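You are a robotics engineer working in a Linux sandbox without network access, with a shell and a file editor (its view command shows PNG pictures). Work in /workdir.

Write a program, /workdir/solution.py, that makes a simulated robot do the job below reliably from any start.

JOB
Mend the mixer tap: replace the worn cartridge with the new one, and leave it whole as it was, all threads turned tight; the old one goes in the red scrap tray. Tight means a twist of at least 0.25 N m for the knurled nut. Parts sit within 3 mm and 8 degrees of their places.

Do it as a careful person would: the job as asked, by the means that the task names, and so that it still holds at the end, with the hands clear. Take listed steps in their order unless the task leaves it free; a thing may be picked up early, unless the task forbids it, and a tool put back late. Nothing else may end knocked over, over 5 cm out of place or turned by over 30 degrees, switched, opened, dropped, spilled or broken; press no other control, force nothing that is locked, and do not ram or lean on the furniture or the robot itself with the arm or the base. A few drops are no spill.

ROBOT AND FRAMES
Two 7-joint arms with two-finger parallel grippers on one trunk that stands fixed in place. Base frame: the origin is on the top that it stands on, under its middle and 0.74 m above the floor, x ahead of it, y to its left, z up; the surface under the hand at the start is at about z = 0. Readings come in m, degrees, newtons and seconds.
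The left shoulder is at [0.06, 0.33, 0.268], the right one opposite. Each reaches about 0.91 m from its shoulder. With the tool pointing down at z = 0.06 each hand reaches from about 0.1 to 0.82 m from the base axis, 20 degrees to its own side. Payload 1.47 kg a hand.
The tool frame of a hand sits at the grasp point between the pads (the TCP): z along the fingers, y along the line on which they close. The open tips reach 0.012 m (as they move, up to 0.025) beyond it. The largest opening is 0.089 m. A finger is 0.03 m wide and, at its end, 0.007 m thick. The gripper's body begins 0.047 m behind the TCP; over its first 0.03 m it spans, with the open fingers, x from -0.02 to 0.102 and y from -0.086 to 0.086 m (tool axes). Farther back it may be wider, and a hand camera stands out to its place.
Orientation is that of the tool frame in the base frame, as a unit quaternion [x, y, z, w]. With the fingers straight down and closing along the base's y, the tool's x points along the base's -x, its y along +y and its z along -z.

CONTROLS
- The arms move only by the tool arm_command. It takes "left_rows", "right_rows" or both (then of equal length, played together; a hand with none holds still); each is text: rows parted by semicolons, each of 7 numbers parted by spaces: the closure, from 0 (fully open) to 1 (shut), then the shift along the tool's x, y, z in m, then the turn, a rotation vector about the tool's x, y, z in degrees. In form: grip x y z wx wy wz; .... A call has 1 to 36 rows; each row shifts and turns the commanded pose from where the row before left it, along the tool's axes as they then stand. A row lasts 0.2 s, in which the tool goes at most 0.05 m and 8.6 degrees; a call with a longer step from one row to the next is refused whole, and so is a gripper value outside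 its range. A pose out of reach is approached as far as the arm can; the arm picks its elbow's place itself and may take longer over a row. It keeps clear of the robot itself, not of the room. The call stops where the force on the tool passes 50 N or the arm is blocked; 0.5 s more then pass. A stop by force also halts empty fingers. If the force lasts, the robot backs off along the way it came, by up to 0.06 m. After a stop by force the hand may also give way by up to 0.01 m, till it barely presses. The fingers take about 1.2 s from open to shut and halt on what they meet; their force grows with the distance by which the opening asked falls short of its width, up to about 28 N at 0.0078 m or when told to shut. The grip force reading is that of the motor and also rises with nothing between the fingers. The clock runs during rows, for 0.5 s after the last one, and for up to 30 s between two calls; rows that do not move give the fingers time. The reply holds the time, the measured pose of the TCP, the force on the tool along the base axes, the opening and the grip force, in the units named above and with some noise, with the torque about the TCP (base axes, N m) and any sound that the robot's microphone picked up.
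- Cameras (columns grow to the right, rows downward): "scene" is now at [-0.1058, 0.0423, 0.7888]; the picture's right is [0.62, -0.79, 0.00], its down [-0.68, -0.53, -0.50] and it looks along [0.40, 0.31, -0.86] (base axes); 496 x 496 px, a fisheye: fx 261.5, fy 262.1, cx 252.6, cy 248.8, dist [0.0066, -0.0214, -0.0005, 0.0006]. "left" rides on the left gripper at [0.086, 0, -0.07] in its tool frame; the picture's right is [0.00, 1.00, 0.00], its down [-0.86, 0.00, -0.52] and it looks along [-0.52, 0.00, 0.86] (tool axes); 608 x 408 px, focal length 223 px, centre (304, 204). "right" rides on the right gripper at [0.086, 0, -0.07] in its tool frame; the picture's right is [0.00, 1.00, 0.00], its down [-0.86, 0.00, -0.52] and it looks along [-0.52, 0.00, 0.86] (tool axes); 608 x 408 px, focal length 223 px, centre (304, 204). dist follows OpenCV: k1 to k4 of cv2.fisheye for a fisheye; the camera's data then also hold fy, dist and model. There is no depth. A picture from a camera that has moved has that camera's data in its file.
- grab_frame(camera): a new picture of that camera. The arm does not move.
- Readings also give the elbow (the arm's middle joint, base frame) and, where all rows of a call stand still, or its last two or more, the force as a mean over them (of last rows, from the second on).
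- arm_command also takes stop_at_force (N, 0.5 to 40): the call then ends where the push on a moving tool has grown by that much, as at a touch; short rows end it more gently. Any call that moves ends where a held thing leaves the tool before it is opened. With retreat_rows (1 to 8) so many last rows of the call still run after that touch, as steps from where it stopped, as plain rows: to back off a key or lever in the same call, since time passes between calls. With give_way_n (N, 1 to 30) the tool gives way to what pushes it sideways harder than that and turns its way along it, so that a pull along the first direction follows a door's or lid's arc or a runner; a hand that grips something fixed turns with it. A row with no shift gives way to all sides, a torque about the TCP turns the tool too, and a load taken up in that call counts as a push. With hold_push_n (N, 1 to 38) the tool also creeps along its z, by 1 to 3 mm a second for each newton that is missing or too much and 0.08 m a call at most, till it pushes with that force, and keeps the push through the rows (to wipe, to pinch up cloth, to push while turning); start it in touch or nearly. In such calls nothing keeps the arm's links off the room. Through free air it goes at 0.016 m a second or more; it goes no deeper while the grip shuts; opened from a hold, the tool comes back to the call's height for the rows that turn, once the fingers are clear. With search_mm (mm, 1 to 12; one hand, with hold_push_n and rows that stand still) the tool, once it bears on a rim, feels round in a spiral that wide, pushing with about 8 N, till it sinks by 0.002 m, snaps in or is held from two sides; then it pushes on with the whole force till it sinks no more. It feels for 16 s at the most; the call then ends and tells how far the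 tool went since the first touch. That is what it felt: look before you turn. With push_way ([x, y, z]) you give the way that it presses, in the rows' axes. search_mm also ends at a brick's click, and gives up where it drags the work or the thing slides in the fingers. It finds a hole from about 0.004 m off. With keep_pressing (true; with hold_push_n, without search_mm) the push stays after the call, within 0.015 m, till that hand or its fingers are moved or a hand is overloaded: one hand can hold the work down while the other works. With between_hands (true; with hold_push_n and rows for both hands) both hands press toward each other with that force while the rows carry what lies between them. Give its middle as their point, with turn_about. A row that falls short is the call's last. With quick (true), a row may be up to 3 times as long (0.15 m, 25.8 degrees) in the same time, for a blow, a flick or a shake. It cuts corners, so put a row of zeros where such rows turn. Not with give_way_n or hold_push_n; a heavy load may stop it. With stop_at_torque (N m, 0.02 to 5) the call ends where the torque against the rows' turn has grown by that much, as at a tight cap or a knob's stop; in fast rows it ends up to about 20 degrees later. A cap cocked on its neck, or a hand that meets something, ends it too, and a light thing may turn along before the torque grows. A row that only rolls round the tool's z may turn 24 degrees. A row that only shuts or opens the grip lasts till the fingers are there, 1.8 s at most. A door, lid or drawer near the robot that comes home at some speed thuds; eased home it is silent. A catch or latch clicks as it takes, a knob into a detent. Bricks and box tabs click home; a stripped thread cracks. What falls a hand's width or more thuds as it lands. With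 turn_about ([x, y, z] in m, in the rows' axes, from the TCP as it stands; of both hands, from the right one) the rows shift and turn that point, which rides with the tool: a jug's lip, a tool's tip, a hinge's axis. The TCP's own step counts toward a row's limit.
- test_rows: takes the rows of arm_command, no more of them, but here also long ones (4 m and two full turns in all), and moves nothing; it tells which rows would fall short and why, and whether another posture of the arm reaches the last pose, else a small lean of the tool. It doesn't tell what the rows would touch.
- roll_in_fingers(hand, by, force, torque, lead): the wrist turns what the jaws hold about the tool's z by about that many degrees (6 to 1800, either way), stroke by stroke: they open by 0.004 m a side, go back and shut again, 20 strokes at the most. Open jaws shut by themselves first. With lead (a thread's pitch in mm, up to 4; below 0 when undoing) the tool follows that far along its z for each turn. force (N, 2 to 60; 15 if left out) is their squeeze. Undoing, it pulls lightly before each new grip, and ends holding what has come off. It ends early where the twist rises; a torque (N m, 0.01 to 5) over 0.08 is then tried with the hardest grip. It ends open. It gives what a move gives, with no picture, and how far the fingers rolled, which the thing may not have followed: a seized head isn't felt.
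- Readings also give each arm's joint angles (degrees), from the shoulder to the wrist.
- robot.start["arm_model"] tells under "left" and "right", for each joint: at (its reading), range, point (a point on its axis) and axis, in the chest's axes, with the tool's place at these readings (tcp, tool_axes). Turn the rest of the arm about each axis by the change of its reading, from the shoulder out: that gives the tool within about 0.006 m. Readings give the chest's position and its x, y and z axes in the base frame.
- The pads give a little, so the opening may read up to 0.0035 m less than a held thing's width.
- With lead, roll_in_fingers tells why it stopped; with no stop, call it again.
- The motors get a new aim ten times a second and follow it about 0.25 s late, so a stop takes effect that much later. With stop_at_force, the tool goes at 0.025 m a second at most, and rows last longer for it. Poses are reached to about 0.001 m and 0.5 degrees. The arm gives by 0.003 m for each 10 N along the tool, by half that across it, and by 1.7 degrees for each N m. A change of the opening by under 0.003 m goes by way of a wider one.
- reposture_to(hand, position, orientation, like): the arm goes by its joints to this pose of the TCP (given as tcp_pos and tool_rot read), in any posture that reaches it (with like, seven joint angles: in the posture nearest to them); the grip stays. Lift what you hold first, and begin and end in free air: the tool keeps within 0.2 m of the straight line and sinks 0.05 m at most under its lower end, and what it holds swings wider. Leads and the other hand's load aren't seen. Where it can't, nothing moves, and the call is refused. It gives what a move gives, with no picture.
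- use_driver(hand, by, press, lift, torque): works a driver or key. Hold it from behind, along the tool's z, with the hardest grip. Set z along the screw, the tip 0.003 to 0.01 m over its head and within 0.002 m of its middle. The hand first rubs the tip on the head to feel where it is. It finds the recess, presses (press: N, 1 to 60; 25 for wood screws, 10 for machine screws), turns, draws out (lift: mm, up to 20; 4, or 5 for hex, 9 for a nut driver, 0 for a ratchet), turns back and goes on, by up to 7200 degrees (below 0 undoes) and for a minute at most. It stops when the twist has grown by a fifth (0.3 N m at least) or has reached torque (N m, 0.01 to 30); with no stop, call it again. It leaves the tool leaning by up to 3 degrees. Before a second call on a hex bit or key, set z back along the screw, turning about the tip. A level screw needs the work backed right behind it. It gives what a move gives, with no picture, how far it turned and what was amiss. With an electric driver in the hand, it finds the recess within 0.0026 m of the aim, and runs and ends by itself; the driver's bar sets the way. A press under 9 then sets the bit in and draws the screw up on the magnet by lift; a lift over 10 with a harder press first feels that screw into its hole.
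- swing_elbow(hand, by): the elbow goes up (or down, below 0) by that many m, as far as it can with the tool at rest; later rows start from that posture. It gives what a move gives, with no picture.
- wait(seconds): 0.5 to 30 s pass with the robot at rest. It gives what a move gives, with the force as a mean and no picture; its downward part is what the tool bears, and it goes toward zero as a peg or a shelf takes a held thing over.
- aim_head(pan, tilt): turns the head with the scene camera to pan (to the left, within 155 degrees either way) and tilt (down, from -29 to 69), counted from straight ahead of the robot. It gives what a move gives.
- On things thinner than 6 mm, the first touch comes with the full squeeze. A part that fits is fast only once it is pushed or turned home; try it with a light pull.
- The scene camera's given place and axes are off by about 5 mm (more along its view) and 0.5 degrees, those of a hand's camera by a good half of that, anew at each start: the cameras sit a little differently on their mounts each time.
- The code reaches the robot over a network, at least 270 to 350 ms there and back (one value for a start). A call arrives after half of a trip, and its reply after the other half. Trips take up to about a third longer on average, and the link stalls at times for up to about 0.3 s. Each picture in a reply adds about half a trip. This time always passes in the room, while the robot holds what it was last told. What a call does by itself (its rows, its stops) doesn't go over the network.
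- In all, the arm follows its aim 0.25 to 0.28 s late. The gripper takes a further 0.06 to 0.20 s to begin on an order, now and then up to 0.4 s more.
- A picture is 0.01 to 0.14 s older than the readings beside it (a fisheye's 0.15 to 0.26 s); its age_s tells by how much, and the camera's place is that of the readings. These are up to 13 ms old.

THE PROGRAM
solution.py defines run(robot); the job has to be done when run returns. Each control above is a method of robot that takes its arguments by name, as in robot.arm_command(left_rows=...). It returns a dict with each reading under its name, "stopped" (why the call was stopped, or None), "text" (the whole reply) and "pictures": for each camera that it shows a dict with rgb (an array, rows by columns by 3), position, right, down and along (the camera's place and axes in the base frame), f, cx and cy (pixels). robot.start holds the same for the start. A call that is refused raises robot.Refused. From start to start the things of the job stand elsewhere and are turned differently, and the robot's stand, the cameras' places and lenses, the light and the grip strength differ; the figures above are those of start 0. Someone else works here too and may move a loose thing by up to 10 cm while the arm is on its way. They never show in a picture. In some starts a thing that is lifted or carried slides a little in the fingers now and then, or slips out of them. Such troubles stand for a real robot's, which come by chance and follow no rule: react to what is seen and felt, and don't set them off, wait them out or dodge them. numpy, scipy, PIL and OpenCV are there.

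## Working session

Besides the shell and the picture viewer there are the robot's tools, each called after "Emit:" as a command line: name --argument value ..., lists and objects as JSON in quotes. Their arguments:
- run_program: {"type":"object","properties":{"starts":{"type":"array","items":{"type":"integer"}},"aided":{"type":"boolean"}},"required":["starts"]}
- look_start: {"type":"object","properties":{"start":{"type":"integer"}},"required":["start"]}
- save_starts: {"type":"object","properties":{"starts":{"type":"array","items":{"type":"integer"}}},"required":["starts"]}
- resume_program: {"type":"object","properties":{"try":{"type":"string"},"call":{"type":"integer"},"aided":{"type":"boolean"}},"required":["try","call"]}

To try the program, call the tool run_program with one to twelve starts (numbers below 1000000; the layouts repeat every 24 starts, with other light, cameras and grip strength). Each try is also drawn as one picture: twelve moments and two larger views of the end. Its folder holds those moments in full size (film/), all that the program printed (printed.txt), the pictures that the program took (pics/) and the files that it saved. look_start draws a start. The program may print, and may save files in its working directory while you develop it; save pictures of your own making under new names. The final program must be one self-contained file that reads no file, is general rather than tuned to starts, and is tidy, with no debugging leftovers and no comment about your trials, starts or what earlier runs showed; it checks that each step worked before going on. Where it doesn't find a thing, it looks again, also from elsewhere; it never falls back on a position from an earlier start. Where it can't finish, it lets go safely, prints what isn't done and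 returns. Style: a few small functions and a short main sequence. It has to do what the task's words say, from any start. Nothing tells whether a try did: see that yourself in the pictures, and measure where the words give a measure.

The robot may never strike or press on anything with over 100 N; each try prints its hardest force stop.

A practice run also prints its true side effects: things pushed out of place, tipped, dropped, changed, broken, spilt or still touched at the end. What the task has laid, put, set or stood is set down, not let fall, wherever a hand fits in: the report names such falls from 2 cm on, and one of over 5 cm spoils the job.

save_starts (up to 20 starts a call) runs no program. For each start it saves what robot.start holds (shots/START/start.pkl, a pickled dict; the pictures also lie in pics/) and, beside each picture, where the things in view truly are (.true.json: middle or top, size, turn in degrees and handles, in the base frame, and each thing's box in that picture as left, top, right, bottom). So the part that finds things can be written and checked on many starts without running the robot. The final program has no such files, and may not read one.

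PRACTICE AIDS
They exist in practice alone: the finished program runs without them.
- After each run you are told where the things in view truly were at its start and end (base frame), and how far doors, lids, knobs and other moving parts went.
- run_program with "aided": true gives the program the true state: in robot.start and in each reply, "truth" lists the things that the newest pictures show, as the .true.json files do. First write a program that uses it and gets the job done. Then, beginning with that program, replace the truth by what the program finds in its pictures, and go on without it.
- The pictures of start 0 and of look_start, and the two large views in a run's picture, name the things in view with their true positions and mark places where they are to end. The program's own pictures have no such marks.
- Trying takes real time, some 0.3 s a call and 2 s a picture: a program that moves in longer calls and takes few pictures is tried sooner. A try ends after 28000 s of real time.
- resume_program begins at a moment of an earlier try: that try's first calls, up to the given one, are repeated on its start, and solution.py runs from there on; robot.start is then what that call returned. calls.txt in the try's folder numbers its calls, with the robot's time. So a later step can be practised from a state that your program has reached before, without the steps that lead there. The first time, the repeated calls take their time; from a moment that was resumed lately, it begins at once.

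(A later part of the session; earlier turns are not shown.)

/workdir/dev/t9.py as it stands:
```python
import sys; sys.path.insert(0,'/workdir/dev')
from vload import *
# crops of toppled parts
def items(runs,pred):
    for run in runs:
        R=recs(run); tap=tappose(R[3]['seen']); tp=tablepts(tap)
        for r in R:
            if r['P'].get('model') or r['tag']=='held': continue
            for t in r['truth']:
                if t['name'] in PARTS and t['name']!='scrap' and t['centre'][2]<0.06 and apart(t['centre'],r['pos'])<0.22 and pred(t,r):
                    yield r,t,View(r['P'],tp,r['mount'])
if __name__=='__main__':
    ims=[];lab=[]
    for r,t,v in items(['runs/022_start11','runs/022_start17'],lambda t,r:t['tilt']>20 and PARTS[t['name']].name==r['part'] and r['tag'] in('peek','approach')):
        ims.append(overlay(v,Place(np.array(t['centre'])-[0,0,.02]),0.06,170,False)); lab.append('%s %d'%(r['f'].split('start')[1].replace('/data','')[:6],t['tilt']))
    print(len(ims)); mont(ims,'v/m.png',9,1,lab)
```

```bash
cd /workdir; cat src/d_cell.py
```

```text
# ---------------------------------------------------------------- finding things, and room among them

HAND = np.array([*product((-0.015, 0.015), (-0.035, 0.035), (0, TIPS)), *product([0], (-0.07, 0.07), [-0.025]),
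                 *product((-0.02, 0.04, 0.1), (-0.086, -0.04, 0, 0.04, 0.086), [-0.047]), (0.115, 0, -0.07),
                 *product((-0.05, 0.05), (-0.05, 0.05), (-0.12, -0.18, -0.25))])


class Cell:
    """The robot and what it knows: where it has seen the bare table, and where the things are."""

    def __init__(self, robot):
        self.robot, self.arms = robot, [Arm(robot, side) for side in ("left", "right")]
        self.mounts = {camera: np.zeros(6) for camera in ("left", "right", "scene")}
        self.table, self.bare = apart(GRID, 0) < 0.3, np.zeros(GRID.shape[:2], bool)
        self.places, self.hints, self.fitter, self.inset = {}, {}, None, None

    @property
    def tap(self):
        return self.places[TAP]

    def look(self, camera):
        picture = self.robot.grab_frame(camera=camera)["pictures"][camera]
        view = View(picture, GRID[self.table][::7], self.mounts[camera])
        self.bare |= (view.sample(view.colours["table"], GRID) > 0.7) & (apart(GRID, view.eye) < 1.5 * view.eye[2])
        return view

    def room(self, ignore=None):
        """For each level of height and each cell, the distance to what reaches up to there. The unknown is tall."""
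        known = np.zeros(GRID.shape[:2], np.float32)
        for part, place in self.places.items():
            for _, corners in place.shape.pieces:
                corners = place.put(corners)
                top = 0.001 if part is ignore else corners[:, 2].max()
                known = np.maximum(known, cv2.fillConvexPoly(0 * known, cv2.convexHull(cells(corners)[:, ::-1].copy()), top))
        unknown = np.uint8(~(self.bare & self.table) & (cv2.dilate(known, np.ones((11, 11))) == 0))
        heights = known + cv2.morphologyEx(unknown, cv2.MORPH_OPEN, np.ones((4, 4)))
        return np.array([distances(heights < max(z - 0.005, 0.002)) for z in np.arange(0, HOVER - 0.03, LEVEL)])

    def awkward(self, points, *arms):
        """How far the points lie outside the region in which these arms work at ease, the helper's elbow over the table."""
        cost = 0
        for arm in self.arms:
            reach = apart(points, arm.shoulder)
            cost += np.maximum(0, (0.22 if set(arms) == {arm} else 0.28) - reach) + (arm in arms) * np.maximum(0, reach - 0.6)
            if arm in arms and arm is not self.fitter:
                elbow = arm.shoulder - (points - arm.shoulder) * np.maximum(0, 0.42 / (reach[..., None] + 1e-6) - 1)
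                cost += 3 * np.maximum(0, 0.1 - lookup(self.inset, elbow))
        return cost

    def arm_for(self, p, wanted=None):
        return min(self.arms, key=lambda arm: apart(p, arm.shoulder) + 10 * self.awkward(p, arm) - 0.5 * (arm is wanted))

    def travel(self, arm, p, r):
        """Move one hand up, across and down to a pose, high where it passes anything tall, with the other arm parked."""
        for each in sorted(self.arms, key=lambda each: each is arm):
            each.park(each is not arm)
        heading = bearing(r[:, 1]) + 90
        if apart(arm.pos, p) > 0.015 or abs(arm.turn(p, heading) - arm.turn(p, arm.heading)) > 15:
            room = lookup(self.room()[-1], arm.arc(p))
            z = max(p[2], HOVER if room.min() > min(0.12, room[0] - 0.02, room[-1] - 0.02) else HIGH)
            arm.rise(z)
            arm.swing(at(p, z), heading)
        if np.linalg.norm(arm.pos - p) > 0.002 or np.linalg.norm(arm.rot - r) > 0.03:
            arm.check_reach(p, r)
            arm.move(p, r)

    def hover(self, arm, options, part):
        """Of some (drawback, position, axes), go above the pose that has the most room round the hand, and give it."""
        room = self.room(ignore=part)

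        def cost(option):
            drawback, p, r = option
            hand = p + HAND @ r.T
            levels = np.clip(np.int32(hand[:, 2] / LEVEL), 0, len(room) - 1)
            clear = room[(levels, *cells(hand).T)]
            return (drawback + np.maximum(0, 0.035 - clear).sum() + 10 * arm.overreach(p, r[:, 2])
                    + strain(arm.turn(p, bearing(r[:, 1]) + 90)))

        for _, p, r in sorted(options, key=cost)[:6]:
            with suppress(Failed):
                self.travel(arm, p + 0.045 * UP, r)
                arm.check_reach(p, r)
                return p, r
        raise Failed(f"the {arm.side} hand cannot get down there")

    def survey(self):
        """Map the table with the head camera, and note where the tap and the tray seem to be."""
        for arm in self.arms:
            arm.park()
        views = []
        for pan in 0, -60, 60:
            self.robot.aim_head(pan=pan, tilt=69)
            views.append(self.look("scene"))
        self.bare &= np.any([view.sample(view.off_hue - 0.12, GRID) < 0 for view in views], 0)
        sure = cv2.morphologyEx(np.uint8(self.bare), cv2.MORPH_OPEN, np.ones((9, 9)))
        outlines, _ = cv2.findContours(sure, cv2.RETR_EXTERNAL, cv2.CHAIN_APPROX_NONE)
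        corners = cv2.boxPoints(cv2.minAreaRect(max(outlines, key=cv2.contourArea)))
        self.table = cv2.fillConvexPoly(0 * sure, np.int32(corners), 1) > 0
        self.inset = distances(self.table) - distances(~self.table)
        for foot, radius in [(np.zeros(3), 0.08)] + [(arm.shoulder, 0.06) for arm in self.arms]:
            self.table &= apart(GRID, foot) > radius
        for part in TAP, TRAY:
            found = [view.search(part.shapes, self.table) for view in views]
            self.hints[part] = [place.p for place in sorted(found, key=lambda place: -place.score) if place.score]
        if self.hints[TAP]:
            self.fitter = min(self.arms, key=lambda arm: apart(self.hints[TAP][0], arm.shoulder))

    def peek(self, arm, target):
        """Take a picture from as nearly over the target as the hand gets at ease."""
        cost = apart(GRID, target) + 5 * np.maximum(0, 0.14 - self.room()[-1]) + 2 * self.awkward(GRID, arm)
        spot = at(GRID.reshape(-1, 3)[cost.argmin()], HOVER)
        turn = arm.turn(spot, bearing(target - spot)) % 180 - 90 if apart(target, spot) > 0.04 else 0
        if not arm.hold and arm.grip:
            arm.fingers(OPENING)
        self.travel(arm, spot, arm.aim(spot, arm.outward(spot) + turn))
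        return self.look(arm.side)

    def find(self, part, holder=None):
        """Look for a thing on the table: where it was or seemed to be, then from ever farther around."""
        targets = [at(self.places[part].p, 0)] if part in self.places else list(self.hints.get(part, []))
        targets += sorted(peaks(self.room()[0] - 0.06, 0.2, 14), key=lambda p: apart(p, targets[0] if targets else 0))
        vacant = np.all([self.table] + [apart(GRID, place.p) > 0.035 for other, place in self.places.items()
                                        if other not in (part, TRAY)], 0)
        for _ in range(14):
            if not targets:
                break
            target = targets.pop(0)
            arm = holder or self.arm_for(target, self.fitter)
            with suppress(Failed):
                place = self.peek(arm, target).search(part.shapes, vacant & (apart(GRID, arm.pos) < 0.35), [target])
                if place.score > SURE and apart(place.p, target) < 0.12:
                    self.places[part] = place
                    return place
                if place.score > SURE:
                    targets.insert(0, place.p)
        raise Failed(f"the {part.name} is nowhere to be seen")

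    def measure_tap(self):
        """Fix the tap's place, and the mount of the hand's camera with it, from the dots seen from several sides."""
        rough = self.find(TAP)
        self.fitter = arm = min(self.arms, key=lambda arm: apart(rough.p, arm.shoulder))
        seen = []
        for y, (turn, z) in product((-0.06, -0.03, -0.1), ((120, HOVER), (40, HIGH), (-40, HOVER), (-120, HIGH))):
            if len(seen) >= 7 and turn == 120:
                break
            p = rough.put(np.array([0, y, z]))
            self.travel(arm, p, arm.aim(p, arm.outward(p) + turn))
            view = self.look(arm.side)
            block = view.refine(view.match(rough, 15))
            for colour, centre in DOTS.items():
                dot = view.fit(Shape(piece(colour, (circle(0.008), BLOCK_TOP)), 1, "wood"), block.put(centre), 0.008)
                if dot.score > 2 * SURE:
                    seen.append((view, centre + BLOCK_TOP * UP, view.project(dot.p + BLOCK_TOP * UP)))

        def misfit(x):
            tap = Place(at(x[:2], 0), x[2])
            for view, _, _ in seen:
                view.remount(x[3:])
            return np.concatenate([view.project(tap.put(point)) - pixel for view, point, pixel in seen] + [40 * x[3:]])

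        fit = least_squares(misfit, [*rough.p[:2], rough.yaw, *np.zeros(6)], loss="soft_l1", f_scale=0.3, x_scale="jac")
        if len(seen) < 5 or np.median(np.abs(fit.fun)) > 0.5:
            raise Failed("the tap cannot be measured")
        self.mounts[arm.side] = fit.x[3:]
        self.places[TAP] = replace(rough, p=at(fit.x[:2], 0), yaw=fit.x[2])
        self.hints[NEW] = [self.tap.p]
        for part in WORN, NUT, DOME, HANDLE:
            self.places[part] = Place(at(self.tap.p, part.seat), self.tap.yaw, part.shapes[0])


def strain(turn):
    """The drawback of a roll of the wrist near the end of its range."""
    return 0.01 * (turn / 140)**4 + (abs(turn) > 166)
```

```bash
cd /workdir; cat src/e_job.py; cat dev/hook.py
```

```text
# ---------------------------------------------------------------- handling

def on_tap(place):
    return place.p[2] > 0.05


def grasps(cell, arm, part, place):
    """The (drawback, position, axes) of the ways to take the part; a fallen one best so that it can be stood up."""
    if place.upright:
        pinch = place.p + (part.grip - PADS) * UP
        ways = [(0, place.yaw + turn, 0) for turn in range(0, 360, 180 if part is HANDLE else 15)]
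    else:
        pinch = place.p + max(0.012, place.shape.pieces[0][1][:, 2].mean()) * UP
        turns = range(0, 360, 15) if place.shape.turns == 1 else (0, -15, 15)
        ways = [(0.003 * abs(turn) * (len(turns) == 3) + 0.3 * (pitch == 0), place.yaw + turn + 180 * (part is HANDLE), pitch)
                for turn in turns for pitch in ([0] if part is WORN else [PRONE, 0])]
    for drawback, heading, pitch in ways:
        r = arm.aim(pinch + PADS * UP, heading, pitch)
        p = pinch - PADS * r[:, 2]
        tips = p + np.array([*product((-0.015, 0.015), (-0.035, 0.035), [TIPS])]) @ r.T
        if part in (NEW, HANDLE) and place.upright:
            drawback += strain(cell.fitter.turn(cell.tap.p, heading + cell.tap.yaw - place.yaw))
        yield drawback + 0.2 * abs(r[2, 1]), p + max(0, place.p[2] + 0.001 - tips[:, 2].min()) * UP, r


def approach(cell, arm, part):
    """Bring the open fingers over the part, look at it once more, and give the pose in which to take it."""
    for _ in range(3):
        place = cell.places[part]
        p, r = cell.hover(arm, grasps(cell, arm, part, place), part)
        if on_tap(place):
            return p, r
        view = cell.look(arm.side)
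        same, other = view.refine(view.match(place, 25)), best(view.fit(shape, place.p, 0.015) for shape in part.shapes)
        if max(same.score, other.score) < SURE:
            break
        cell.places[part] = same if same.score > 0.9 * other.score else other
        if cell.places[part] is same:
            turned = spin(UP, same.yaw - place.yaw)
            return same.p + turned @ (p - place.p), turned @ r
    raise Failed(f"the {part.name} is not where it was")


def pick(cell, arm, part):
    """Take the part from where it was last found, and lift it."""
    arm.fingers(part.width + 0.035)
    p, r = approach(cell, arm, part)
    arm.settle(at(p, arm.pos[2]), r)
    if arm.feel(p, 5) and np.linalg.norm(arm.pos - p) > 0.003:
        raise Failed(f"the fingers met something beside the {part.name}")
    arm.settle(p, r)
    arm.fingers(0)
    place, pitch = cell.places[part], round(np.degrees(np.arctan2(r[2, 0], -r[2, 2])))
    ready = place.upright and r[2, 2] < -0.999
    if abs(arm.read("width") - part.width) > (0.003 if ready else 0.013):
        raise Failed(f"the fingers did not get the {part.name}")
    if pitch == PRONE and not place.upright and part is not WORN:
        pitch += 90
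    arm.hold = Hold(part, place.yaw - arm.heading, 0 if ready else pitch, part.grip - PADS if place.upright else 0.022, ready)
    if part is NUT and on_tap(place):
        unscrew(cell, arm)
    del cell.places[part]
    arm.move(arm.pos + max(0.03, on_tap(place) * (part.entry + 0.008 - place.p[2])) * UP, arm.rot, 0.01)


def release(cell, arm, p):
    """Let go of the part, which stands at p, and draw back."""
    hold, arm.hold = arm.hold, None
    if hold:
        cell.places[hold.part] = Place(p, arm.heading + hold.yaw, hold.part.shapes[0])
    arm.fingers(arm.read("width") + 0.02)
    if arm.rot[2, 2] > -0.99:
        arm.move(arm.pos - 0.04 * arm.rot[:, 2], arm.rot, 0.02)
    arm.rise(HOVER)


def set_down(cell, arm, spots):
    """Stand the held part on the handiest of the spots."""
    hold, options = arm.hold, []
    for (rank, spot), turn in product(enumerate(spots), range(-150, 151, 15)):
        pinch = spot + hold.drop * UP
        r = arm.aim(pinch + PADS * UP, arm.outward(spot) + turn, hold.pitch)
        options.append((0.02 * rank + 0.2 * abs(r[2, 1]), pinch - PADS * r[:, 2], r))
    p, r = cell.hover(arm, options, hold.part)
    if not arm.feel(p - 0.02 * UP, 3) or arm.pos[2] > p[2] + 0.025:
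        raise Failed(f"the {hold.part.name} does not come to stand")
    release(cell, arm, at(p + PADS * r[:, 2], 0))


def lay_aside(cell, arm, next_arm):
    """Stand the held part where the table is free, near the tap, off the edge and in reach of the arm that will take it."""
    room, size = cell.room(), max(apart(corners, 0).max() for _, corners in arm.hold.part.shapes[0].pieces)
    merit = (2 + 8 * np.minimum(room[0], size + 0.045) + 4 * np.minimum(room[4], 0.12) + np.minimum(cell.inset, 0.22)
             - apart(GRID, cell.tap.p) - 5 * cell.awkward(GRID, arm, next_arm))
    set_down(cell, arm, peaks(merit, 0.08, 8))


def tip_up(cell, arm, part):
    """Push a part that lies on its side over onto its foot."""
    place = cell.places[part]
    start = place.p + 0.04 * place.axis + (0.027 + TIPS) * UP
    arm.fingers(0)
    p, r = cell.hover(arm, [(0, start, arm.aim(start, place.yaw + turn)) for turn in (0, 90, 180, 270)], part)
    if not arm.feel(p, 5):
        arm.feel(p - 0.058 * place.axis, 8)
    arm.rise(HOVER)


def take(cell, part, wanted):
    """Get the part upright into the wanted hand, by way of the table where that hand cannot take it so."""
    for _ in range(6):
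        place = cell.places[part] if on_tap(cell.places[part]) else cell.find(part)
        arm = cell.arm_for(place.p, wanted)
        if part is HANDLE and abs(place.axis[2]) < 0.5:
            tip_up(cell, arm, part)
            continue
        pick(cell, arm, part)
        if arm is wanted and (arm.hold.ready or part is WORN):
            return
        lay_aside(cell, arm, wanted)
    raise Failed(f"the {part.name} cannot be taken upright")


def regrip(cell, arm, turn):
    """Take the nut afresh, with the wrist at that turn and the fingertips clear of the tap's shoulder."""
    p, hold = at(cell.tap.p, NUT.seat + NUT.grip + 0.003), arm.hold
    arm.hold = None
    arm.fingers(NUT.width + 0.012)
    arm.roll(arm.turn(p, arm.heading) - turn)
    arm.settle(p, arm.aim(p, arm.outward(p) + turn))
    arm.fingers(0)
    arm.hold = hold


def unscrew(cell, arm):
    """Turn the nut till it follows a light pull."""
    for _ in range(12):
        z = arm.pos[2]
        arm.nudge(forward=-0.003)
        if arm.pos[2] > z + 0.002:
            return
        regrip(cell, arm, -STROKE / 2)
        arm.roll(-STROKE, 20, 2 * PITCH)
    raise Failed("the nut does not come off")


def screw_on(cell, arm):
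    """Run the nut down till it bears, then tighten it in small steps."""
    for _ in range(12):
        regrip(cell, arm, STROKE / 2)
        if arm.roll(STROKE, 8, 2 * PITCH, stop_at_torque=0.12):
            twists = [0]
            while len(twists) < 12 and twists[-1] < 1.6 * TIGHT:
                arm.nudge(roll=1.2)
                twists.append(arm.read("ft_torque")[2])
            if max(twists) > 1.25 * TIGHT:
                return
    raise Failed("the nut does not get tight")


def insert(cell, arm):
    """Lower the held part onto the tap, feeling round, and turning it to and fro if it is keyed."""
    part, keyed = arm.hold.part, arm.hold.part in (NEW, HANDLE)
    goal = at(cell.tap.p, part.seat + part.grip + (3 * PITCH if part is NUT else 0))
    r = arm.aim(goal, cell.tap.yaw - arm.hold.yaw if keyed else arm.outward(goal))
    above = at(goal, part.entry + part.grip + 0.012)
    cell.travel(arm, above, r)
    arm.settle(above, r)

    def sunk():
        arm.feel(at(arm.pos, goal[2] - 0.003), 5)
        return arm.pos[2] < goal[2] + 0.0015

    for sway in 0, 0, 8, 20, 35:
        if sunk():
            return
        arm.nudge(hold_push_n=8, search_mm=4)
        for angle in (sway, -2 * sway, sway) if keyed and sway else ():
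            if sunk():
                return
            arm.roll(angle, 2, hold_push_n=5, stop_at_torque=0.15)
    if not engaged(cell, arm):
        raise Failed(f"the {part.name} does not go on")


def engaged(cell, arm):
    """Whether the held part is so far down on the tap that it will stay there."""
    part = arm.hold.part
    return apart(arm.pos, cell.tap.p) < 0.01 and arm.pos[2] - part.grip < part.seat + 0.011


def press_home(cell, part):
    """Press on the part with the fingertips; note and give how far over its seat it sits, if it is on the tap."""
    arm, place = cell.fitter, cell.places[part]
    home = at(cell.tap.p, part.seat + part.top + TIPS)
    r = arm.aim(home, min(place.yaw - 90, place.yaw + 90, key=lambda heading: abs(arm.turn(home, heading))))
    above = home + (part.entry - part.seat + 0.008) * UP
    arm.fingers(part.gap)
    cell.travel(arm, above, r)
    arm.settle(above, r)
    arm.feel(home - 0.007 * UP, 10)
    proud = arm.pos[2] - home[2]
    arm.rise(HOVER)
    cell.places[part] = replace(place, p=at(home, part.seat + proud) if proud > -0.003 else at(place.p, 0))
    return proud


# ---------------------------------------------------------------- the job

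def inspect(cell, part):
    cell.survey()
    cell.measure_tap()
    cell.find(part)


def remove(cell, part):
    if on_tap(cell.places[part]):
        take(cell, part, cell.fitter)
        lay_aside(cell, cell.fitter, cell.fitter)
    cell.find(part)


def scrap(cell, part):
    arm = cell.arm_for(cell.find(TRAY).p, cell.fitter)
    take(cell, part, arm)
    set_down(cell, arm, [cell.find(TRAY, arm).p + 0.004 * UP])
    tray = cell.find(TRAY)
    if (np.abs((cell.find(part).p - tray.p) @ spin(UP, tray.yaw))[:2] > (0.055, 0.04)).any():
        raise Failed(f"the {part.name} is not in the tray")


def fit(cell, part):
    arm = cell.fitter
    take(cell, part, arm)
    insert(cell, arm)
    if part is NUT:
        screw_on(cell, arm)
    release(cell, arm, at(cell.tap.p, part.seat))
    if abs(press_home(cell, part)) > 0.002:
        raise Failed(f"the {part.name} does not sit on its seat")


def free_hands(cell):
    """Leave what a hand holds on the tap or the table, and draw the hands back."""
    for arm in cell.arms:
        if arm.hold and not engaged(cell, arm):
            arm.move(at(arm.pos, max(HOVER, arm.pos[2])), arm.rot, 0.015)
            lay_aside(cell, arm, arm)
        elif arm.pos[2] < HOVER - 0.005:
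            release(cell, arm, at(arm.pos, arm.pos[2] - arm.hold.part.grip) if arm.hold else None)


def attempt(cell, step, part):
    """Do a step, beginning again from where things then are if it goes wrong; tell whether it got done."""
    for again in range(8):
        try:
            free_hands(cell)
            if again and part in cell.places and apart(cell.places[part].p, cell.tap.p) < 0.1:
                press_home(cell, part)
            step(cell, part)
            return True
        except (Failed, Slipped) as failure:
            print(f"{step.__name__} {part.name}: {failure}")
            if isinstance(failure, Slipped):
                cell.places[failure.part] = failure.place
    return False


def withdraw(cell, _):
    for arm in cell.arms:
        arm.park()


def run(robot):
    cell = Cell(robot)
    steps = [(inspect, NEW), (remove, HANDLE), (remove, DOME), (remove, NUT), (scrap, WORN),
             (fit, NEW), (fit, NUT), (fit, DOME), (fit, HANDLE)]
    while steps and attempt(cell, *steps[0]):
        steps.pop(0)
    attempt(cell, withdraw, TRAY)
    print("Not done: " + ", ".join(f"{step.__name__} {part.name}" for step, part in steps) if steps else "The tap is mended.")


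# ======== development logging only
import builtins, os, pickle, sys, time, traceback
np.set_printoptions(suppress=True, linewidth=220, precision=4)
SUMMARY, SEEN, LAST, NLOOK, CLOCK = [], {}, {}, [0], [0]
TNAME = {'handle': 'tap handle', 'scrap tray': 'scrap'}
def log(*a):
    with open('log.txt', 'a') as f: builtins.print('%6.1f' % CLOCK[0], *a, file=f)
def print(*a):
    log('PRINT', *a); SUMMARY.append('%d:' % CLOCK[0] + ' '.join(map(str, a))[:110])
    if sum('nowhere' in s for s in SUMMARY) >= 2 or len(SUMMARY) > 9: raise KeyboardInterrupt
def true_place(part):
    t = SEEN.get(TNAME.get(part.name, part.name))
    if part is TAP: return TRUE_TAP[0], None
    if not t: return None, None
    if part is TRAY: return Place(at(t['top'], 0), t['yaw']), t
    return Place(at(np.array(t['centre']) - (0.0315 * unit(t['yaw']) if part is HANDLE else 0), t['foot_top_z'][0]), t['yaw']), t
TRUE_TAP = [None]
def versus(part, place):
    q, t = true_place(part)
    if q is None: return 'score %.2f at %s (no truth)' % (place.score, place.p)
    fresh = t is None or t in LAST.get('truth', [])
    return 'score %.2f shape %s at %s err %s yaw %.1f%s%s' % (place.score, part.shapes.index(place.shape) if place.shape in part.shapes else None, place.p,
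        np.round((place.p - q.p)[:2] * 1e3, 1), wrap(place.yaw - q.yaw), ' tilt %s' % t['tilt'] if t and t.get('tilt') else '', '' if fresh else ' STALE')
class Proxy:
    def __init__(s, robot): s.robot = robot; s.start = robot.start; s.Refused = robot.Refused
    def __getattr__(s, name):
        def f(**k):
            try: r = getattr(s.robot, name)(**k)
            except s.robot.Refused as e: log('REFUSED', name, e, str(k)[:200]); SUMMARY.append('%d REFUSED' % CLOCK[0]); raise
            CLOCK[0] = r.get('t', CLOCK[0])
            if name == 'grab_frame':
                LAST.clear(); LAST.update(r)
                for t in r.get('truth', []): SEEN[t['name']] = t
            elif name == 'test_rows':
                if any('fall short' in x for x in r): log('  test_rows short', [str(v)[:150] for x, v in r.items() if 'fall short' in x])
            elif name != 'aim_head':
                side = k.get('hand') or ('left' if 'left_rows' in k else 'right'); g = lambda n: r.get(side + '_' + n)
                heard = [l for l in r['text'].split('\n') if l.startswith(('heard', 'the ' + side))]
                R = Rotation.from_quat(g('tool_rot')).as_matrix()
                log('  ', sys._getframe(2).f_back.f_code.co_name if name == 'arm_command' else name, side[0], g('tcp_pos'), 'h %.1f lean %.1f' % (bearing(R[:, 1]) + 90, np.degrees(np.arccos(min(1, -R[2, 2])))),
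                    'F', g('mean force') or g('contact_force'), 'T', g('ft_torque'), 'w', g('width'), 'J', np.int32(g('joint angles')), *heard, (r['stopped'] or '')[:75])
                if 'crack' in r['text']: SUMMARY.append('CRACK')
                if 'leant' in r['text']: SUMMARY.append('%d LEANT' % CLOCK[0])
            return r
        return f
_look = Cell.look
def look(self, camera, tag=None):
    view = _look(self, camera); NLOOK[0] += 1; tag = tag or sys._getframe(1).f_code.co_name
    arm = [a for a in self.arms if a.side == camera] or self.arms
    os.makedirs('data', exist_ok=True)
    pickle.dump(dict(P=view.picture, truth=LAST.get('truth', []), seen=dict(SEEN), tag=tag, side=arm[0].side, pos=arm[0].pos, rot=arm[0].rot, width=arm[0].read('width'),
                     mount=self.mounts[camera], part=CURRENT[0] and CURRENT[0].name), open('data/%03d_%s.pkl' % (NLOOK[0], tag), 'wb'))
    log('LOOK', NLOOK[0], tag)
    for part, place in self.places.items():
        q, t = true_place(part)
        if part is not TAP and t in LAST.get('truth', []) and not t.get('tilt', 0) > 20 and apart(q.p, place.p) > 0.02: log('MOVED', part.name, place.p, q.p)
    return view
Cell.look = look
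CURRENT = [None]
def traced(owner, name, after=None, before=None):
    f = getattr(owner, name) if owner else globals()[name]
    def g(*a, **k):
        if before: before(*a, **k)
        r = f(*a, **k)
        if after: after(r, *a, **k)
        return r
    g.__name__ = name
    setattr(owner, name, g) if owner else globals().__setitem__(name, g)
def setcur(c, part, *a): CURRENT[0] = part
DEPTH = [0]
def b_search(*a): DEPTH[0] = 1
def a_search(r, v, shapes, *a):
    DEPTH[0] = 0; part = [p for p in (TAP, TRAY, HANDLE, DOME, NUT, NEW, WORN) if p.shapes is shapes][0]; log('SEARCH', part.name, versus(part, r))
def a_fit(r, v, shape, *a):
    if not DEPTH[0]: log('FIT', versus(CURRENT[0], r) if shape in CURRENT[0].shapes and shape.ground != 'wood' else 'dot %.2f' % r.score)
traced(View, 'search', a_search, b_search); traced(View, 'fit', a_fit)
traced(Cell, 'find', None, setcur)
def a_tap(r, c):
    log('TAP', versus(TAP, c.tap), 'fitter', c.fitter.side, 'mount', np.round(c.mounts[c.fitter.side] * 1e3, 1))
    if TRUE_TAP[0]: SUMMARY.append('tap err %s %.1f' % (np.round((c.tap.p - TRUE_TAP[0].p)[:2] * 1e3, 1), wrap(c.tap.yaw - TRUE_TAP[0].yaw)))
traced(Cell, 'measure_tap', a_tap)
def b_survey_search(c):
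    pass
def in_hand(c, arm, *a):
    if 'truth' not in c.robot.start: return
    CURRENT[0] = arm.hold.part; bare = c.bare.copy(); look(c, arm.side, 'held'); c.bare = bare
    q, t = true_place(arm.hold.part)
    if t: log('HELD', arm.hold.part.name, 'in tool', np.round(arm.rot.T @ (q.p - arm.pos) * 1e3, 1), 'centre', np.round(arm.rot.T @ (t['centre'] - arm.pos) * 1e3, 1), 'yaw err %.1f' % wrap(arm.heading + arm.hold.yaw - q.yaw), 'tilt', t['tilt'], 'pitch %.1f' % arm.hold.pitch)
traced(None, 'set_down', None, in_hand); traced(None, 'insert', None, in_hand)
traced(None, 'pick', None, lambda c, arm, part: (setcur(c, part), log('PICK', part.name, arm.side)))
def a_press(r, c, part):
    log('PRESS', part.name, 'proud %.1f' % (r * 1e3))
    if 'truth' in c.robot.start: look(c, c.fitter.side, 'pressed'); log('TRUE', true_place(part)[1])
traced(None, 'press_home', a_press)
def a_step(r, c, step, part):
    log('STEP', step.__name__, part.name, r)
    room = c.room(); cv2.imwrite('room.png', np.uint8(np.clip(np.dstack([room[0], room[5], room[-1]]) * 2500 + 40 * c.table[..., None], 0, 255)))
traced(None, 'attempt', a_step)
_run = run
def run(robot):
    for t in robot.start.get('truth', []): SEEN[t['name']] = t
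    class Lazy:
        def __getitem__(s, k): return Place(at(SEEN['trim dome']['centre'], 0), SEEN['tap handle']['yaw']) if s.v is None and 'trim dome' in SEEN and 'tap handle' in SEEN else s.v
        v = None
    global TRUE_TAP
    TRUE_TAP = Lazy()
    traced(Cell, 'measure_tap', lambda r, c: setattr(TRUE_TAP, 'v', TRUE_TAP[0]))
    t0 = time.process_time()
    try: _run(Proxy(robot))
    except KeyboardInterrupt: SUMMARY.append('ABORT')
    except Exception: log(traceback.format_exc()); SUMMARY.append(traceback.format_exc()[-400:])
    builtins.print(SUMMARY, 'cpu %d t %d' % (time.process_time() - t0, CLOCK[0]))
```

```bash
cd /workdir; cat lg.sh; ./lg.sh 023 10 800 900 200; echo; ./lg.sh 023 5 1070 1180 200
```

```text
#!/bin/bash
# lg.sh run start t0 t1 [width]
awk -v a=$3 -v b=$4 '$1>=a && $1<=b' /workdir/runs/$1_start$2/log.txt | grep -v LOOK | sed -e 's/ T \[[^]]*\]//' -e 's/  */ /g' -e 's/the force on the tool changed by as much as/touch/' -e 's/, /,/g' | cut -c1-${5:-190}
 804.6 reposture_to l [0.1719,0.14,0.2297] h -59.7 lean 0.3 F [-0.8,0.4,0.1] w 0.0886 J [ 58 -54 1 157 0 76 -1] 
 804.6 SEARCH handle score 0.18 shape 1 at [0.0737 0.2218 0. ] err [-619.8 -291.1] yaw -117.0 tilt 174
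 821.4 fingers l [0.1719,0.1401,0.2298] h -59.5 lean 0.3 F [0.02,-0.09,-0.1] w 0.0 J [ 58 -54 1 157 0 76 0] 
 823.7 reposture_to l [0.0349,0.2112,0.2295] h 196.9 lean 4.1 F [-0.6,0.4,0.0] w 0.0 J [100 -77 0 163 0 97 -62] 
 826.0 move l [0.035,0.2117,0.096] h 197.0 lean 22.1 F [-0.1,-0.3,0.3] w 0.0 J [100 -45 1 174 1 72 -64] 
 829.7 feel l [0.0348,0.2115,0.0525] h 197.0 lean 22.0 F [0.3,0.2,-1.0] w 0.0 J [100 -34 2 178 1 58 -64] 
 832.7 feel l [0.0791,0.2225,0.0511] h 196.8 lean 21.8 F [-0.9,-0.2,0.3] w 0.0 J [ 92 -40 -5 181 -9 60 -70] stopped in row 11 (left hand): touch 
 836.0 move l [0.0778,0.2213,0.172] h 196.4 lean 11.9 F [0.4,0.8,0.0] w 0.0 J [ 151 -102 -42 166 -35 119 -18] 
 836.0 PRINT right handle: the left hand did not get through: out of reach
 837.5 fingers l [0.0777,0.2213,0.172] h 196.5 lean 12.0 F [0.18,-0.22,-0.03] w 0.02 J [ 151 -102 -42 166 -35 119 -18] 
 838.5 move l [0.0775,0.2217,0.1734] h 196.4 lean 11.9 F [-0.3,-0.3,0.4] w 0.02 J [ 151 -102 -42 166 -34 119 -18] 
 838.5 PRINT right handle: the left hand did not get through: out of reach
 840.1 fingers l [0.0789,0.2191,0.1706] h 196.4 lean 11.8 F [2.97,-6.95,-7.63] w 0.0374 J [ 151 -102 -43 166 -35 119 -18] 
 841.4 move l [0.0807,0.2129,0.177] h 195.6 lean 10.4 F [3.2,-7.2,-3.5] w 0.037 J [147 -97 -40 166 -35 116 -23] stopped in row 3 (left hand): the force on the tool passed its limit at 63 
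 841.4 PRINT right handle: the left hand did not get through: stopped in row 3 (left hand): the force on the tool passed its limit at 63 N (the readings are from after the stop); the commanded pose is
 848.0 fingers l [0.0821,0.2098,0.1729] h 195.4 lean 10.3 F [6.13,-18.51,-17.78] w 0.0509 J [147 -98 -41 166 -36 115 -24] 
 849.2 move l [0.0833,0.2073,0.1755] h 194.9 lean 9.6 F [0.4,-8.5,-2.3] w 0.0482 J [145 -96 -40 166 -36 114 -26] stopped in row 2 (left hand): the force on the tool passed its limit at 71 
 849.2 PRINT right handle: the left hand did not get through: stopped in row 2 (left hand): the force on the tool passed its limit at 71 N (the readings are from after the stop); the commanded pose is
 856.3 fingers l [0.0851,0.204,0.1695] h 194.8 lean 9.6 F [4.96,-14.33,-16.11] w 0.0638 J [145 -96 -42 166 -37 113 -27] 
 857.5 move l [0.0849,0.2021,0.1716] h 194.1 lean 8.6 F [2.8,-11.0,-5.1] w 0.0624 J [145 -96 -40 167 -37 113 -28] stopped in row 2 (left hand): the force on the tool passed its limit at 57 
 857.5 PRINT right handle: the left hand did not get through: stopped in row 2 (left hand): the force on the tool passed its limit at 57 N (the readings are from after the stop); the commanded pose is
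 864.5 fingers l [0.0861,0.1992,0.1654] h 193.8 lean 8.1 F [5.95,-15.45,-19.66] w 0.0772 J [144 -96 -42 167 -39 113 -28] 
 865.8 move l [0.0865,0.1974,0.1713] h 193.6 lean 7.2 F [1.0,-13.9,-5.2] w 0.0689 J [144 -96 -39 167 -38 112 -29] stopped in row 3 (left hand): the force on the tool passed its limit at 62 
 865.8 PRINT right handle: the left hand did not get through: stopped in row 3 (left hand): the force on the tool passed its limit at 62 N (the readings are from after the stop); the commanded pose is
 865.8 STEP right handle False
 872.9 fingers l [0.0882,0.1949,0.1632] h 193.4 lean 7.4 F [5.09,-10.89,-14.97] w 0.0844 J [144 -96 -42 168 -40 112 -30] 
 874.1 move l [0.0882,0.1923,0.1743] h 193.3 lean 4.0 F [3.8,-10.7,-8.1] w 0.072 J [143 -99 -37 168 -39 112 -30] stopped in row 2 (left hand): the force on the tool passed its limit at 60 
 874.1 PRINT remove trim dome: the left hand did not get through: stopped in row 2 (left hand): the force on the tool passed its limit at 60 N (the readings are from after the stop); the commanded pos
 876.9 fingers l [0.0897,0.1891,0.168] h 193.1 lean 3.7 F [3.35,-7.03,-9.3] w 0.0852 J [ 142 -100 -39 169 -41 111 -31] 
 878.1 move l [0.0888,0.1875,0.1813] h 192.9 lean 3.6 F [4.4,-14.7,-7.3] w 0.072 J [ 142 -101 -34 169 -39 111 -32] stopped in row 3 (left hand): the force on the tool passed its limit at 61 
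 878.1 PRINT remove trim dome: the left hand did not get through: stopped in row 3 (left hand): the force on the tool passed its limit at 61 N (the readings are from after the stop); the commanded pos
 881.1 fingers l [0.0904,0.1834,0.1748] h 192.5 lean 3.6 F [2.98,-7.68,-8.43] w 0.0856 J [ 141 -101 -36 170 -41 111 -33] 
 882.3 move l [0.0902,0.1813,0.1902] h 192.6 lean 3.3 F [3.8,-13.3,1.6] w 0.0738 J [143 -99 -34 167 -39 111 -32] stopped in row 3 (left hand): the force on the tool passed its limit at 59 
 882.3 PRINT remove trim dome: the left hand did not get through: stopped in row 3 (left hand): the force on the tool passed its limit at 59 N (the readings are from after the stop); the commanded pos
 885.3 fingers l [0.0917,0.1782,0.1852] h 192.5 lean 3.1 F [2.94,-7.09,-7.68] w 0.0851 J [142 -99 -35 167 -40 110 -33] 
 886.6 move l [0.0901,0.1761,0.2006] h 192.4 lean 3.3 F [2.0,-10.5,5.2] w 0.0773 J [143 -98 -32 165 -38 110 -33] stopped in row 3 (left hand): the force on the tool passed its limit at 56 
 886.6 PRINT remove trim dome: the left hand did not get through: stopped in row 3 (left hand): the force on the tool passed its limit at 56 N (the readings are from after the stop); the commanded pos
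 888.9 fingers l [0.0908,0.1734,0.1984] h 192.5 lean 2.8 F [2.18,-7.76,-5.8] w 0.0866 J [143 -98 -34 165 -39 109 -33] 
 890.3 move l [0.0886,0.1796,0.231] h 192.2 lean 1.5 F [0.7,-5.0,0.0] w 0.0877 J [145 -94 -29 160 -33 111 -33] 
 892.1 fingers l [0.0882,0.1817,0.2304] h 191.9 lean 2.0 F [0.01,-1.04,0.54] w 0.032 J [145 -95 -29 160 -33 111 -33] 
 895.2 reposture_to l [0.1148,0.0694,0.2296] h 0.3 lean 0.0 F [-0.3,-0.5,-0.3] w 0.032 J [ 75 -42 2 152 1 70 76] 
 896.9 move l [0.1138,0.0685,0.2087] h -0.3 lean 0.1 F [-0.3,0.0,0.2] w 0.032 J [ 75 -41 2 155 2 66 76] 
 898.3 move l [0.1143,0.0695,0.2087] h 0.1 lean 0.0 F [0.0,0.0,-0.1] w 0.032 J [ 75 -41 2 155 2 66 76] 

1084.1 move r [0.2068,0.0912,0.3509] h 52.0 lean 0.2 F [0.7,0.2,-0.1] w 0.0889 J [ 67 -6 3 103 0 82 18] 
1084.1 REFUSED reposture_to it found no way there; nothing moved {'hand': 'right','position': [-0.20599999999999974,0.04400000000000093,0.35],'orientation': [0.6758371200131538,0.7370510071985018,0.0,
1087.1 reposture_to r [0.3464,-0.2502,0.3497] h -73.2 lean 0.1 F [0.5,-0.9,0.9] w 0.0889 J [ 13 -34 1 128 0 86 87] 
1089.6 move r [0.3454,-0.2496,0.2307] h -73.2 lean 0.1 F [0.0,-0.6,0.4] w 0.0889 J [ 13 -35 2 147 1 67 87] 
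1089.6 SEARCH handle score 0.19 shape 1 at [ 0.3692 -0.3111 0. ] err [-176.5 17.2] yaw -81.1 tilt 90
1107.8 fingers r [0.3454,-0.2495,0.2308] h -73.3 lean 0.3 F [0.15,-0.04,0.03] w 0.0 J [ 13 -35 2 147 1 67 87] 
1110.0 reposture_to r [0.4001,-0.2851,0.23] h 220.9 lean 0.2 F [0.1,0.3,0.7] w 0.0 J [ 7 -24 0 140 0 64 146] 
1112.5 move r [0.3987,-0.2862,0.097] h 221.0 lean 0.1 F [-0.2,0.3,0.4] w 0.0 J [ 5 -11 1 153 0 38 145] 
1116.2 feel r [0.4008,-0.2847,0.0497] h 221.0 lean 0.1 F [-0.9,0.3,-0.1] w 0.0 J [ 5 -2 1 154 0 27 146] 
1117.8 feel r [0.3946,-0.289,0.0489] h 221.3 lean 0.0 F [0.9,1.1,-1.1] w 0.0 J [ 5 -3 1 156 0 27 145] stopped in row 4 (right hand): touch 
1120.3 move r [0.3935,-0.2885,0.2304] h 221.3 lean 0.3 F [0.1,0.0,-0.4] w 0.0 J [ 4 -26 2 141 1 64 144] 
1120.3 PRINT right handle: the handle cannot be taken upright
1122.8 fingers r [0.3939,-0.2886,0.2305] h 221.1 lean 0.1 F [0.22,-0.03,0.08] w 0.0882 J [ 4 -26 2 141 1 64 144] 
1126.7 reposture_to r [0.37,-0.31,0.2296] h 3.6 lean 0.0 F [-0.1,-0.3,-0.1] w 0.0882 J [ 4 -31 0 145 0 66 0] 
1126.7 SEARCH handle score 0.22 shape 3 at [ 0.1907 -0.0464 0. ] err [-355. 281.9] yaw 103.9 tilt 90
1143.5 move r [0.3693,-0.3097,0.351] h 3.6 lean 0.0 F [-0.6,-0.3,-0.2] w 0.0882 J [ 3 -32 0 126 0 86 0] 
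1145.7 reposture_to r [0.1951,-0.1121,0.3502] h 4.5 lean 0.1 F [-0.2,0.8,0.0] w 0.0882 J [ 56 -43 1 132 0 90 52] 
1148.3 move r [0.1969,-0.1116,0.2298] h 4.4 lean 0.1 F [0.3,-0.2,-0.2] w 0.0882 J [ 56 -44 1 153 1 71 52] 
1148.3 SEARCH handle score 0.16 shape 1 at [-0.0576 -0.0119 0. ] err [-603.3 316.4] yaw -32.0 tilt 90
1168.0 move r [0.1966,-0.1121,0.3501] h 4.4 lean 0.1 F [0.9,0.0,-0.1] w 0.0882 J [ 55 -42 1 132 1 90 52] 
1168.0 REFUSED reposture_to it found no way there; nothing moved {'hand': 'right','position': [-0.21199999999999974,0.020000000000000906,0.35],'orientation': [0.7754578274442455,0.6313993647886026,0.0
1170.8 reposture_to r [0.442,-0.3763,0.3497] h -45.0 lean 0.2 F [0.0,-0.2,-0.5] w 0.0882 J [ -7 -18 0 115 0 82 38] 
1173.3 move r [0.4414,-0.3768,0.2308] h -45.0 lean 0.3 F [0.0,-0.7,0.0] w 0.0882 J [ -7 -16 0 133 0 63 38] 
1173.3 SEARCH handle score 0.27 shape 2 at [ 0.5416 -0.3243 0. ] err [-4.1 4. ] yaw 0.8 tilt 90
```

```bash
cd /workdir; cat dev/exp1.py; cat dev/t10.py; cat dev/ed.py; ls runs | tail -30; ls dev
```

```text
# ======== experiment: topple the parts and right them again
def flipped(place):
    r = spin(UP, 180); s = place.shape; sides = [[(c, k @ r.T) for c, k in x] for x in (s.pieces, s.underside)]
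    return replace(place, yaw=place.yaw + 180, shape=Fake(sides[0], s.turns, s.ground, r @ s.axis, sides[1]))
class Fake(Shape): pass
Place.upright = property(lambda s: s.axis[2] > 0.9 and not isinstance(s.shape, Fake))
_tip = tip_up
def tip_up(cell, arm, part):
    s = cell.places[part].shape
    if isinstance(s, Fake): cell.places[part].shape = replace(s, axis=-s.axis)
    _tip(cell, arm, part)
def photos(cell, part):
    p = at(cell.places[part].p, 0); CURRENT[0] = part; arm = cell.fitter
    for d in (0, 0), (0.09, 0.03), (-0.05, -0.09):
        with suppress(Failed):
            cell.peek(arm, p + [*d, 0]).search(part.shapes, apart(GRID, p) < 0.15, [p])
            log('TRUTH', true_place(part)[1])
def topple(cell, part):
    place = cell.find(part); arm = cell.fitter
    log('TOPPLE', part.name, true_place(part)[1])
    cell.places[part] = fake = flipped(place)
    global best
    real, best = best, lambda places: real(places) if sys._getframe(1).f_code.co_name != 'approach' else Place(np.zeros(3))
    try:
        if part is HANDLE and not place.upright: tip_up(cell, arm, part)
        else: pick(cell, arm, part); lay_aside(cell, arm, arm)
    finally: best = real
    cell.find(part)
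    SUMMARY.append('%s tilt %s' % (part.name[:4], true_place(part)[1]['tilt']))
def right(cell, part):
    take(cell, part, cell.fitter); lay_aside(cell, cell.fitter, cell.fitter); cell.find(part)
    SUMMARY.append('righted %s %s' % (part.name[:4], true_place(part)[1]['tilt']))
def _run(robot):
    cell = Cell(robot)
    global print
    def print(*a): log('PRINT', *a); SUMMARY.append('%d:' % CLOCK[0] + ' '.join(map(str, a))[:90]); assert len(SUMMARY) < 24
    def once(step, part):
        try: free_hands(cell); step(cell, part)
        except (Failed, Slipped) as e:
            print(step.__name__, part.name, e)
            if isinstance(e, Slipped): cell.places[part] = e.place
    attempt(cell, inspect, NEW)
    once(topple, NEW); attempt(cell, right, NEW)
    for part in HANDLE, DOME, NUT:
        attempt(cell, remove, part)
        once(topple, part); once(topple, part); attempt(cell, right, part)
    attempt(cell, withdraw, TRAY)
import sys; sys.path.insert(0,'/workdir/dev')
from t9 import *
name=sys.argv[1]; runs=sys.argv[2:] or ['runs/022_start11','runs/022_start17']
ims=[];lab=[]
for r,t,v in items(runs,lambda t,r:name in t['name'] and PARTS[t['name']].name==r['part'] and r['tag'] in('peek','approach','find')):
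    part=PARTS[t['name']]; p=at(t['centre'],0)
    if not (np.abs(v.project(p)-[304,204])<[280,190]).all(): continue
    fs=[v.fit(s,p,0.04 if part is HANDLE else 0.02) for s in part.shapes]; b=best(fs); k=part.shapes.index(b.shape)
    tilt=np.degrees(np.arccos(b.axis[2])); ok=abs(tilt-t['tilt'])<20
    print(r['f'].split('start')[1].replace('/data','')[:-4],'tilt',t['tilt'],' '.join('%.2f'%f.score for f in fs),'' if ok else 'WRONG','yaw %.0f/%.0f'%(b.yaw,t['yaw']))
    ims.append(overlay(v,b,0.05 if part is not HANDLE else 0.09,200)); lab.append('%s %d'%(r['f'].split('start')[1].replace('/data','')[:6],t['tilt']))
mont(ims,'v/m_%s.png'%name,7,1,lab)
import os
os.chdir('/workdir')
def path(f): return f if '/' in f else 'src/'+[x for x in os.listdir('src') if x.endswith(f+'.py')][0]
def sub(f, a, b):
    f=path(f); s=open(f).read(); assert s.count(a)==1, (f,s.count(a),a); open(f,'w').write(s.replace(a,b))
def between(f, a, b, new):
    f=path(f); s=open(f).read(); i=s.index(a); j=s.index(b,i) if b else len(s); open(f,'w').write(s[:i]+new+s[j:])
017_start20
017_start23
017_start4
017_start5
018_start0
018_start10
018_start12
018_start14
018_start17
018_start20
018_start23
018_start5
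019_start14
019_start2
019_start23
019_start5
020_start0
020_start14
020_start23
021_start26
021_start29
021_start38
021_start47
022_start0
022_start11
022_start17
023_start0
023_start10
023_start12
023_start5
aided_cell.py
base.py
cr2.py
crops.py
dv.py
e1.py
e10.py
e11.py
e12.py
e13.py
e14.py
e15.py
e2.py
e3.py
e4.py
e5.py
e6.py
e7.py
e8.py
e9.py
ed.py
exp1.py
fk.py
geo.py
hook.py
lay.py
log.py
m0.py
old
old_c_see.py
t1.py
t10.py
t2.py
t3.py
t4.py
t5.py
t6.py
t7.py
t8.py
t9.py
vload.py
vz.py
```

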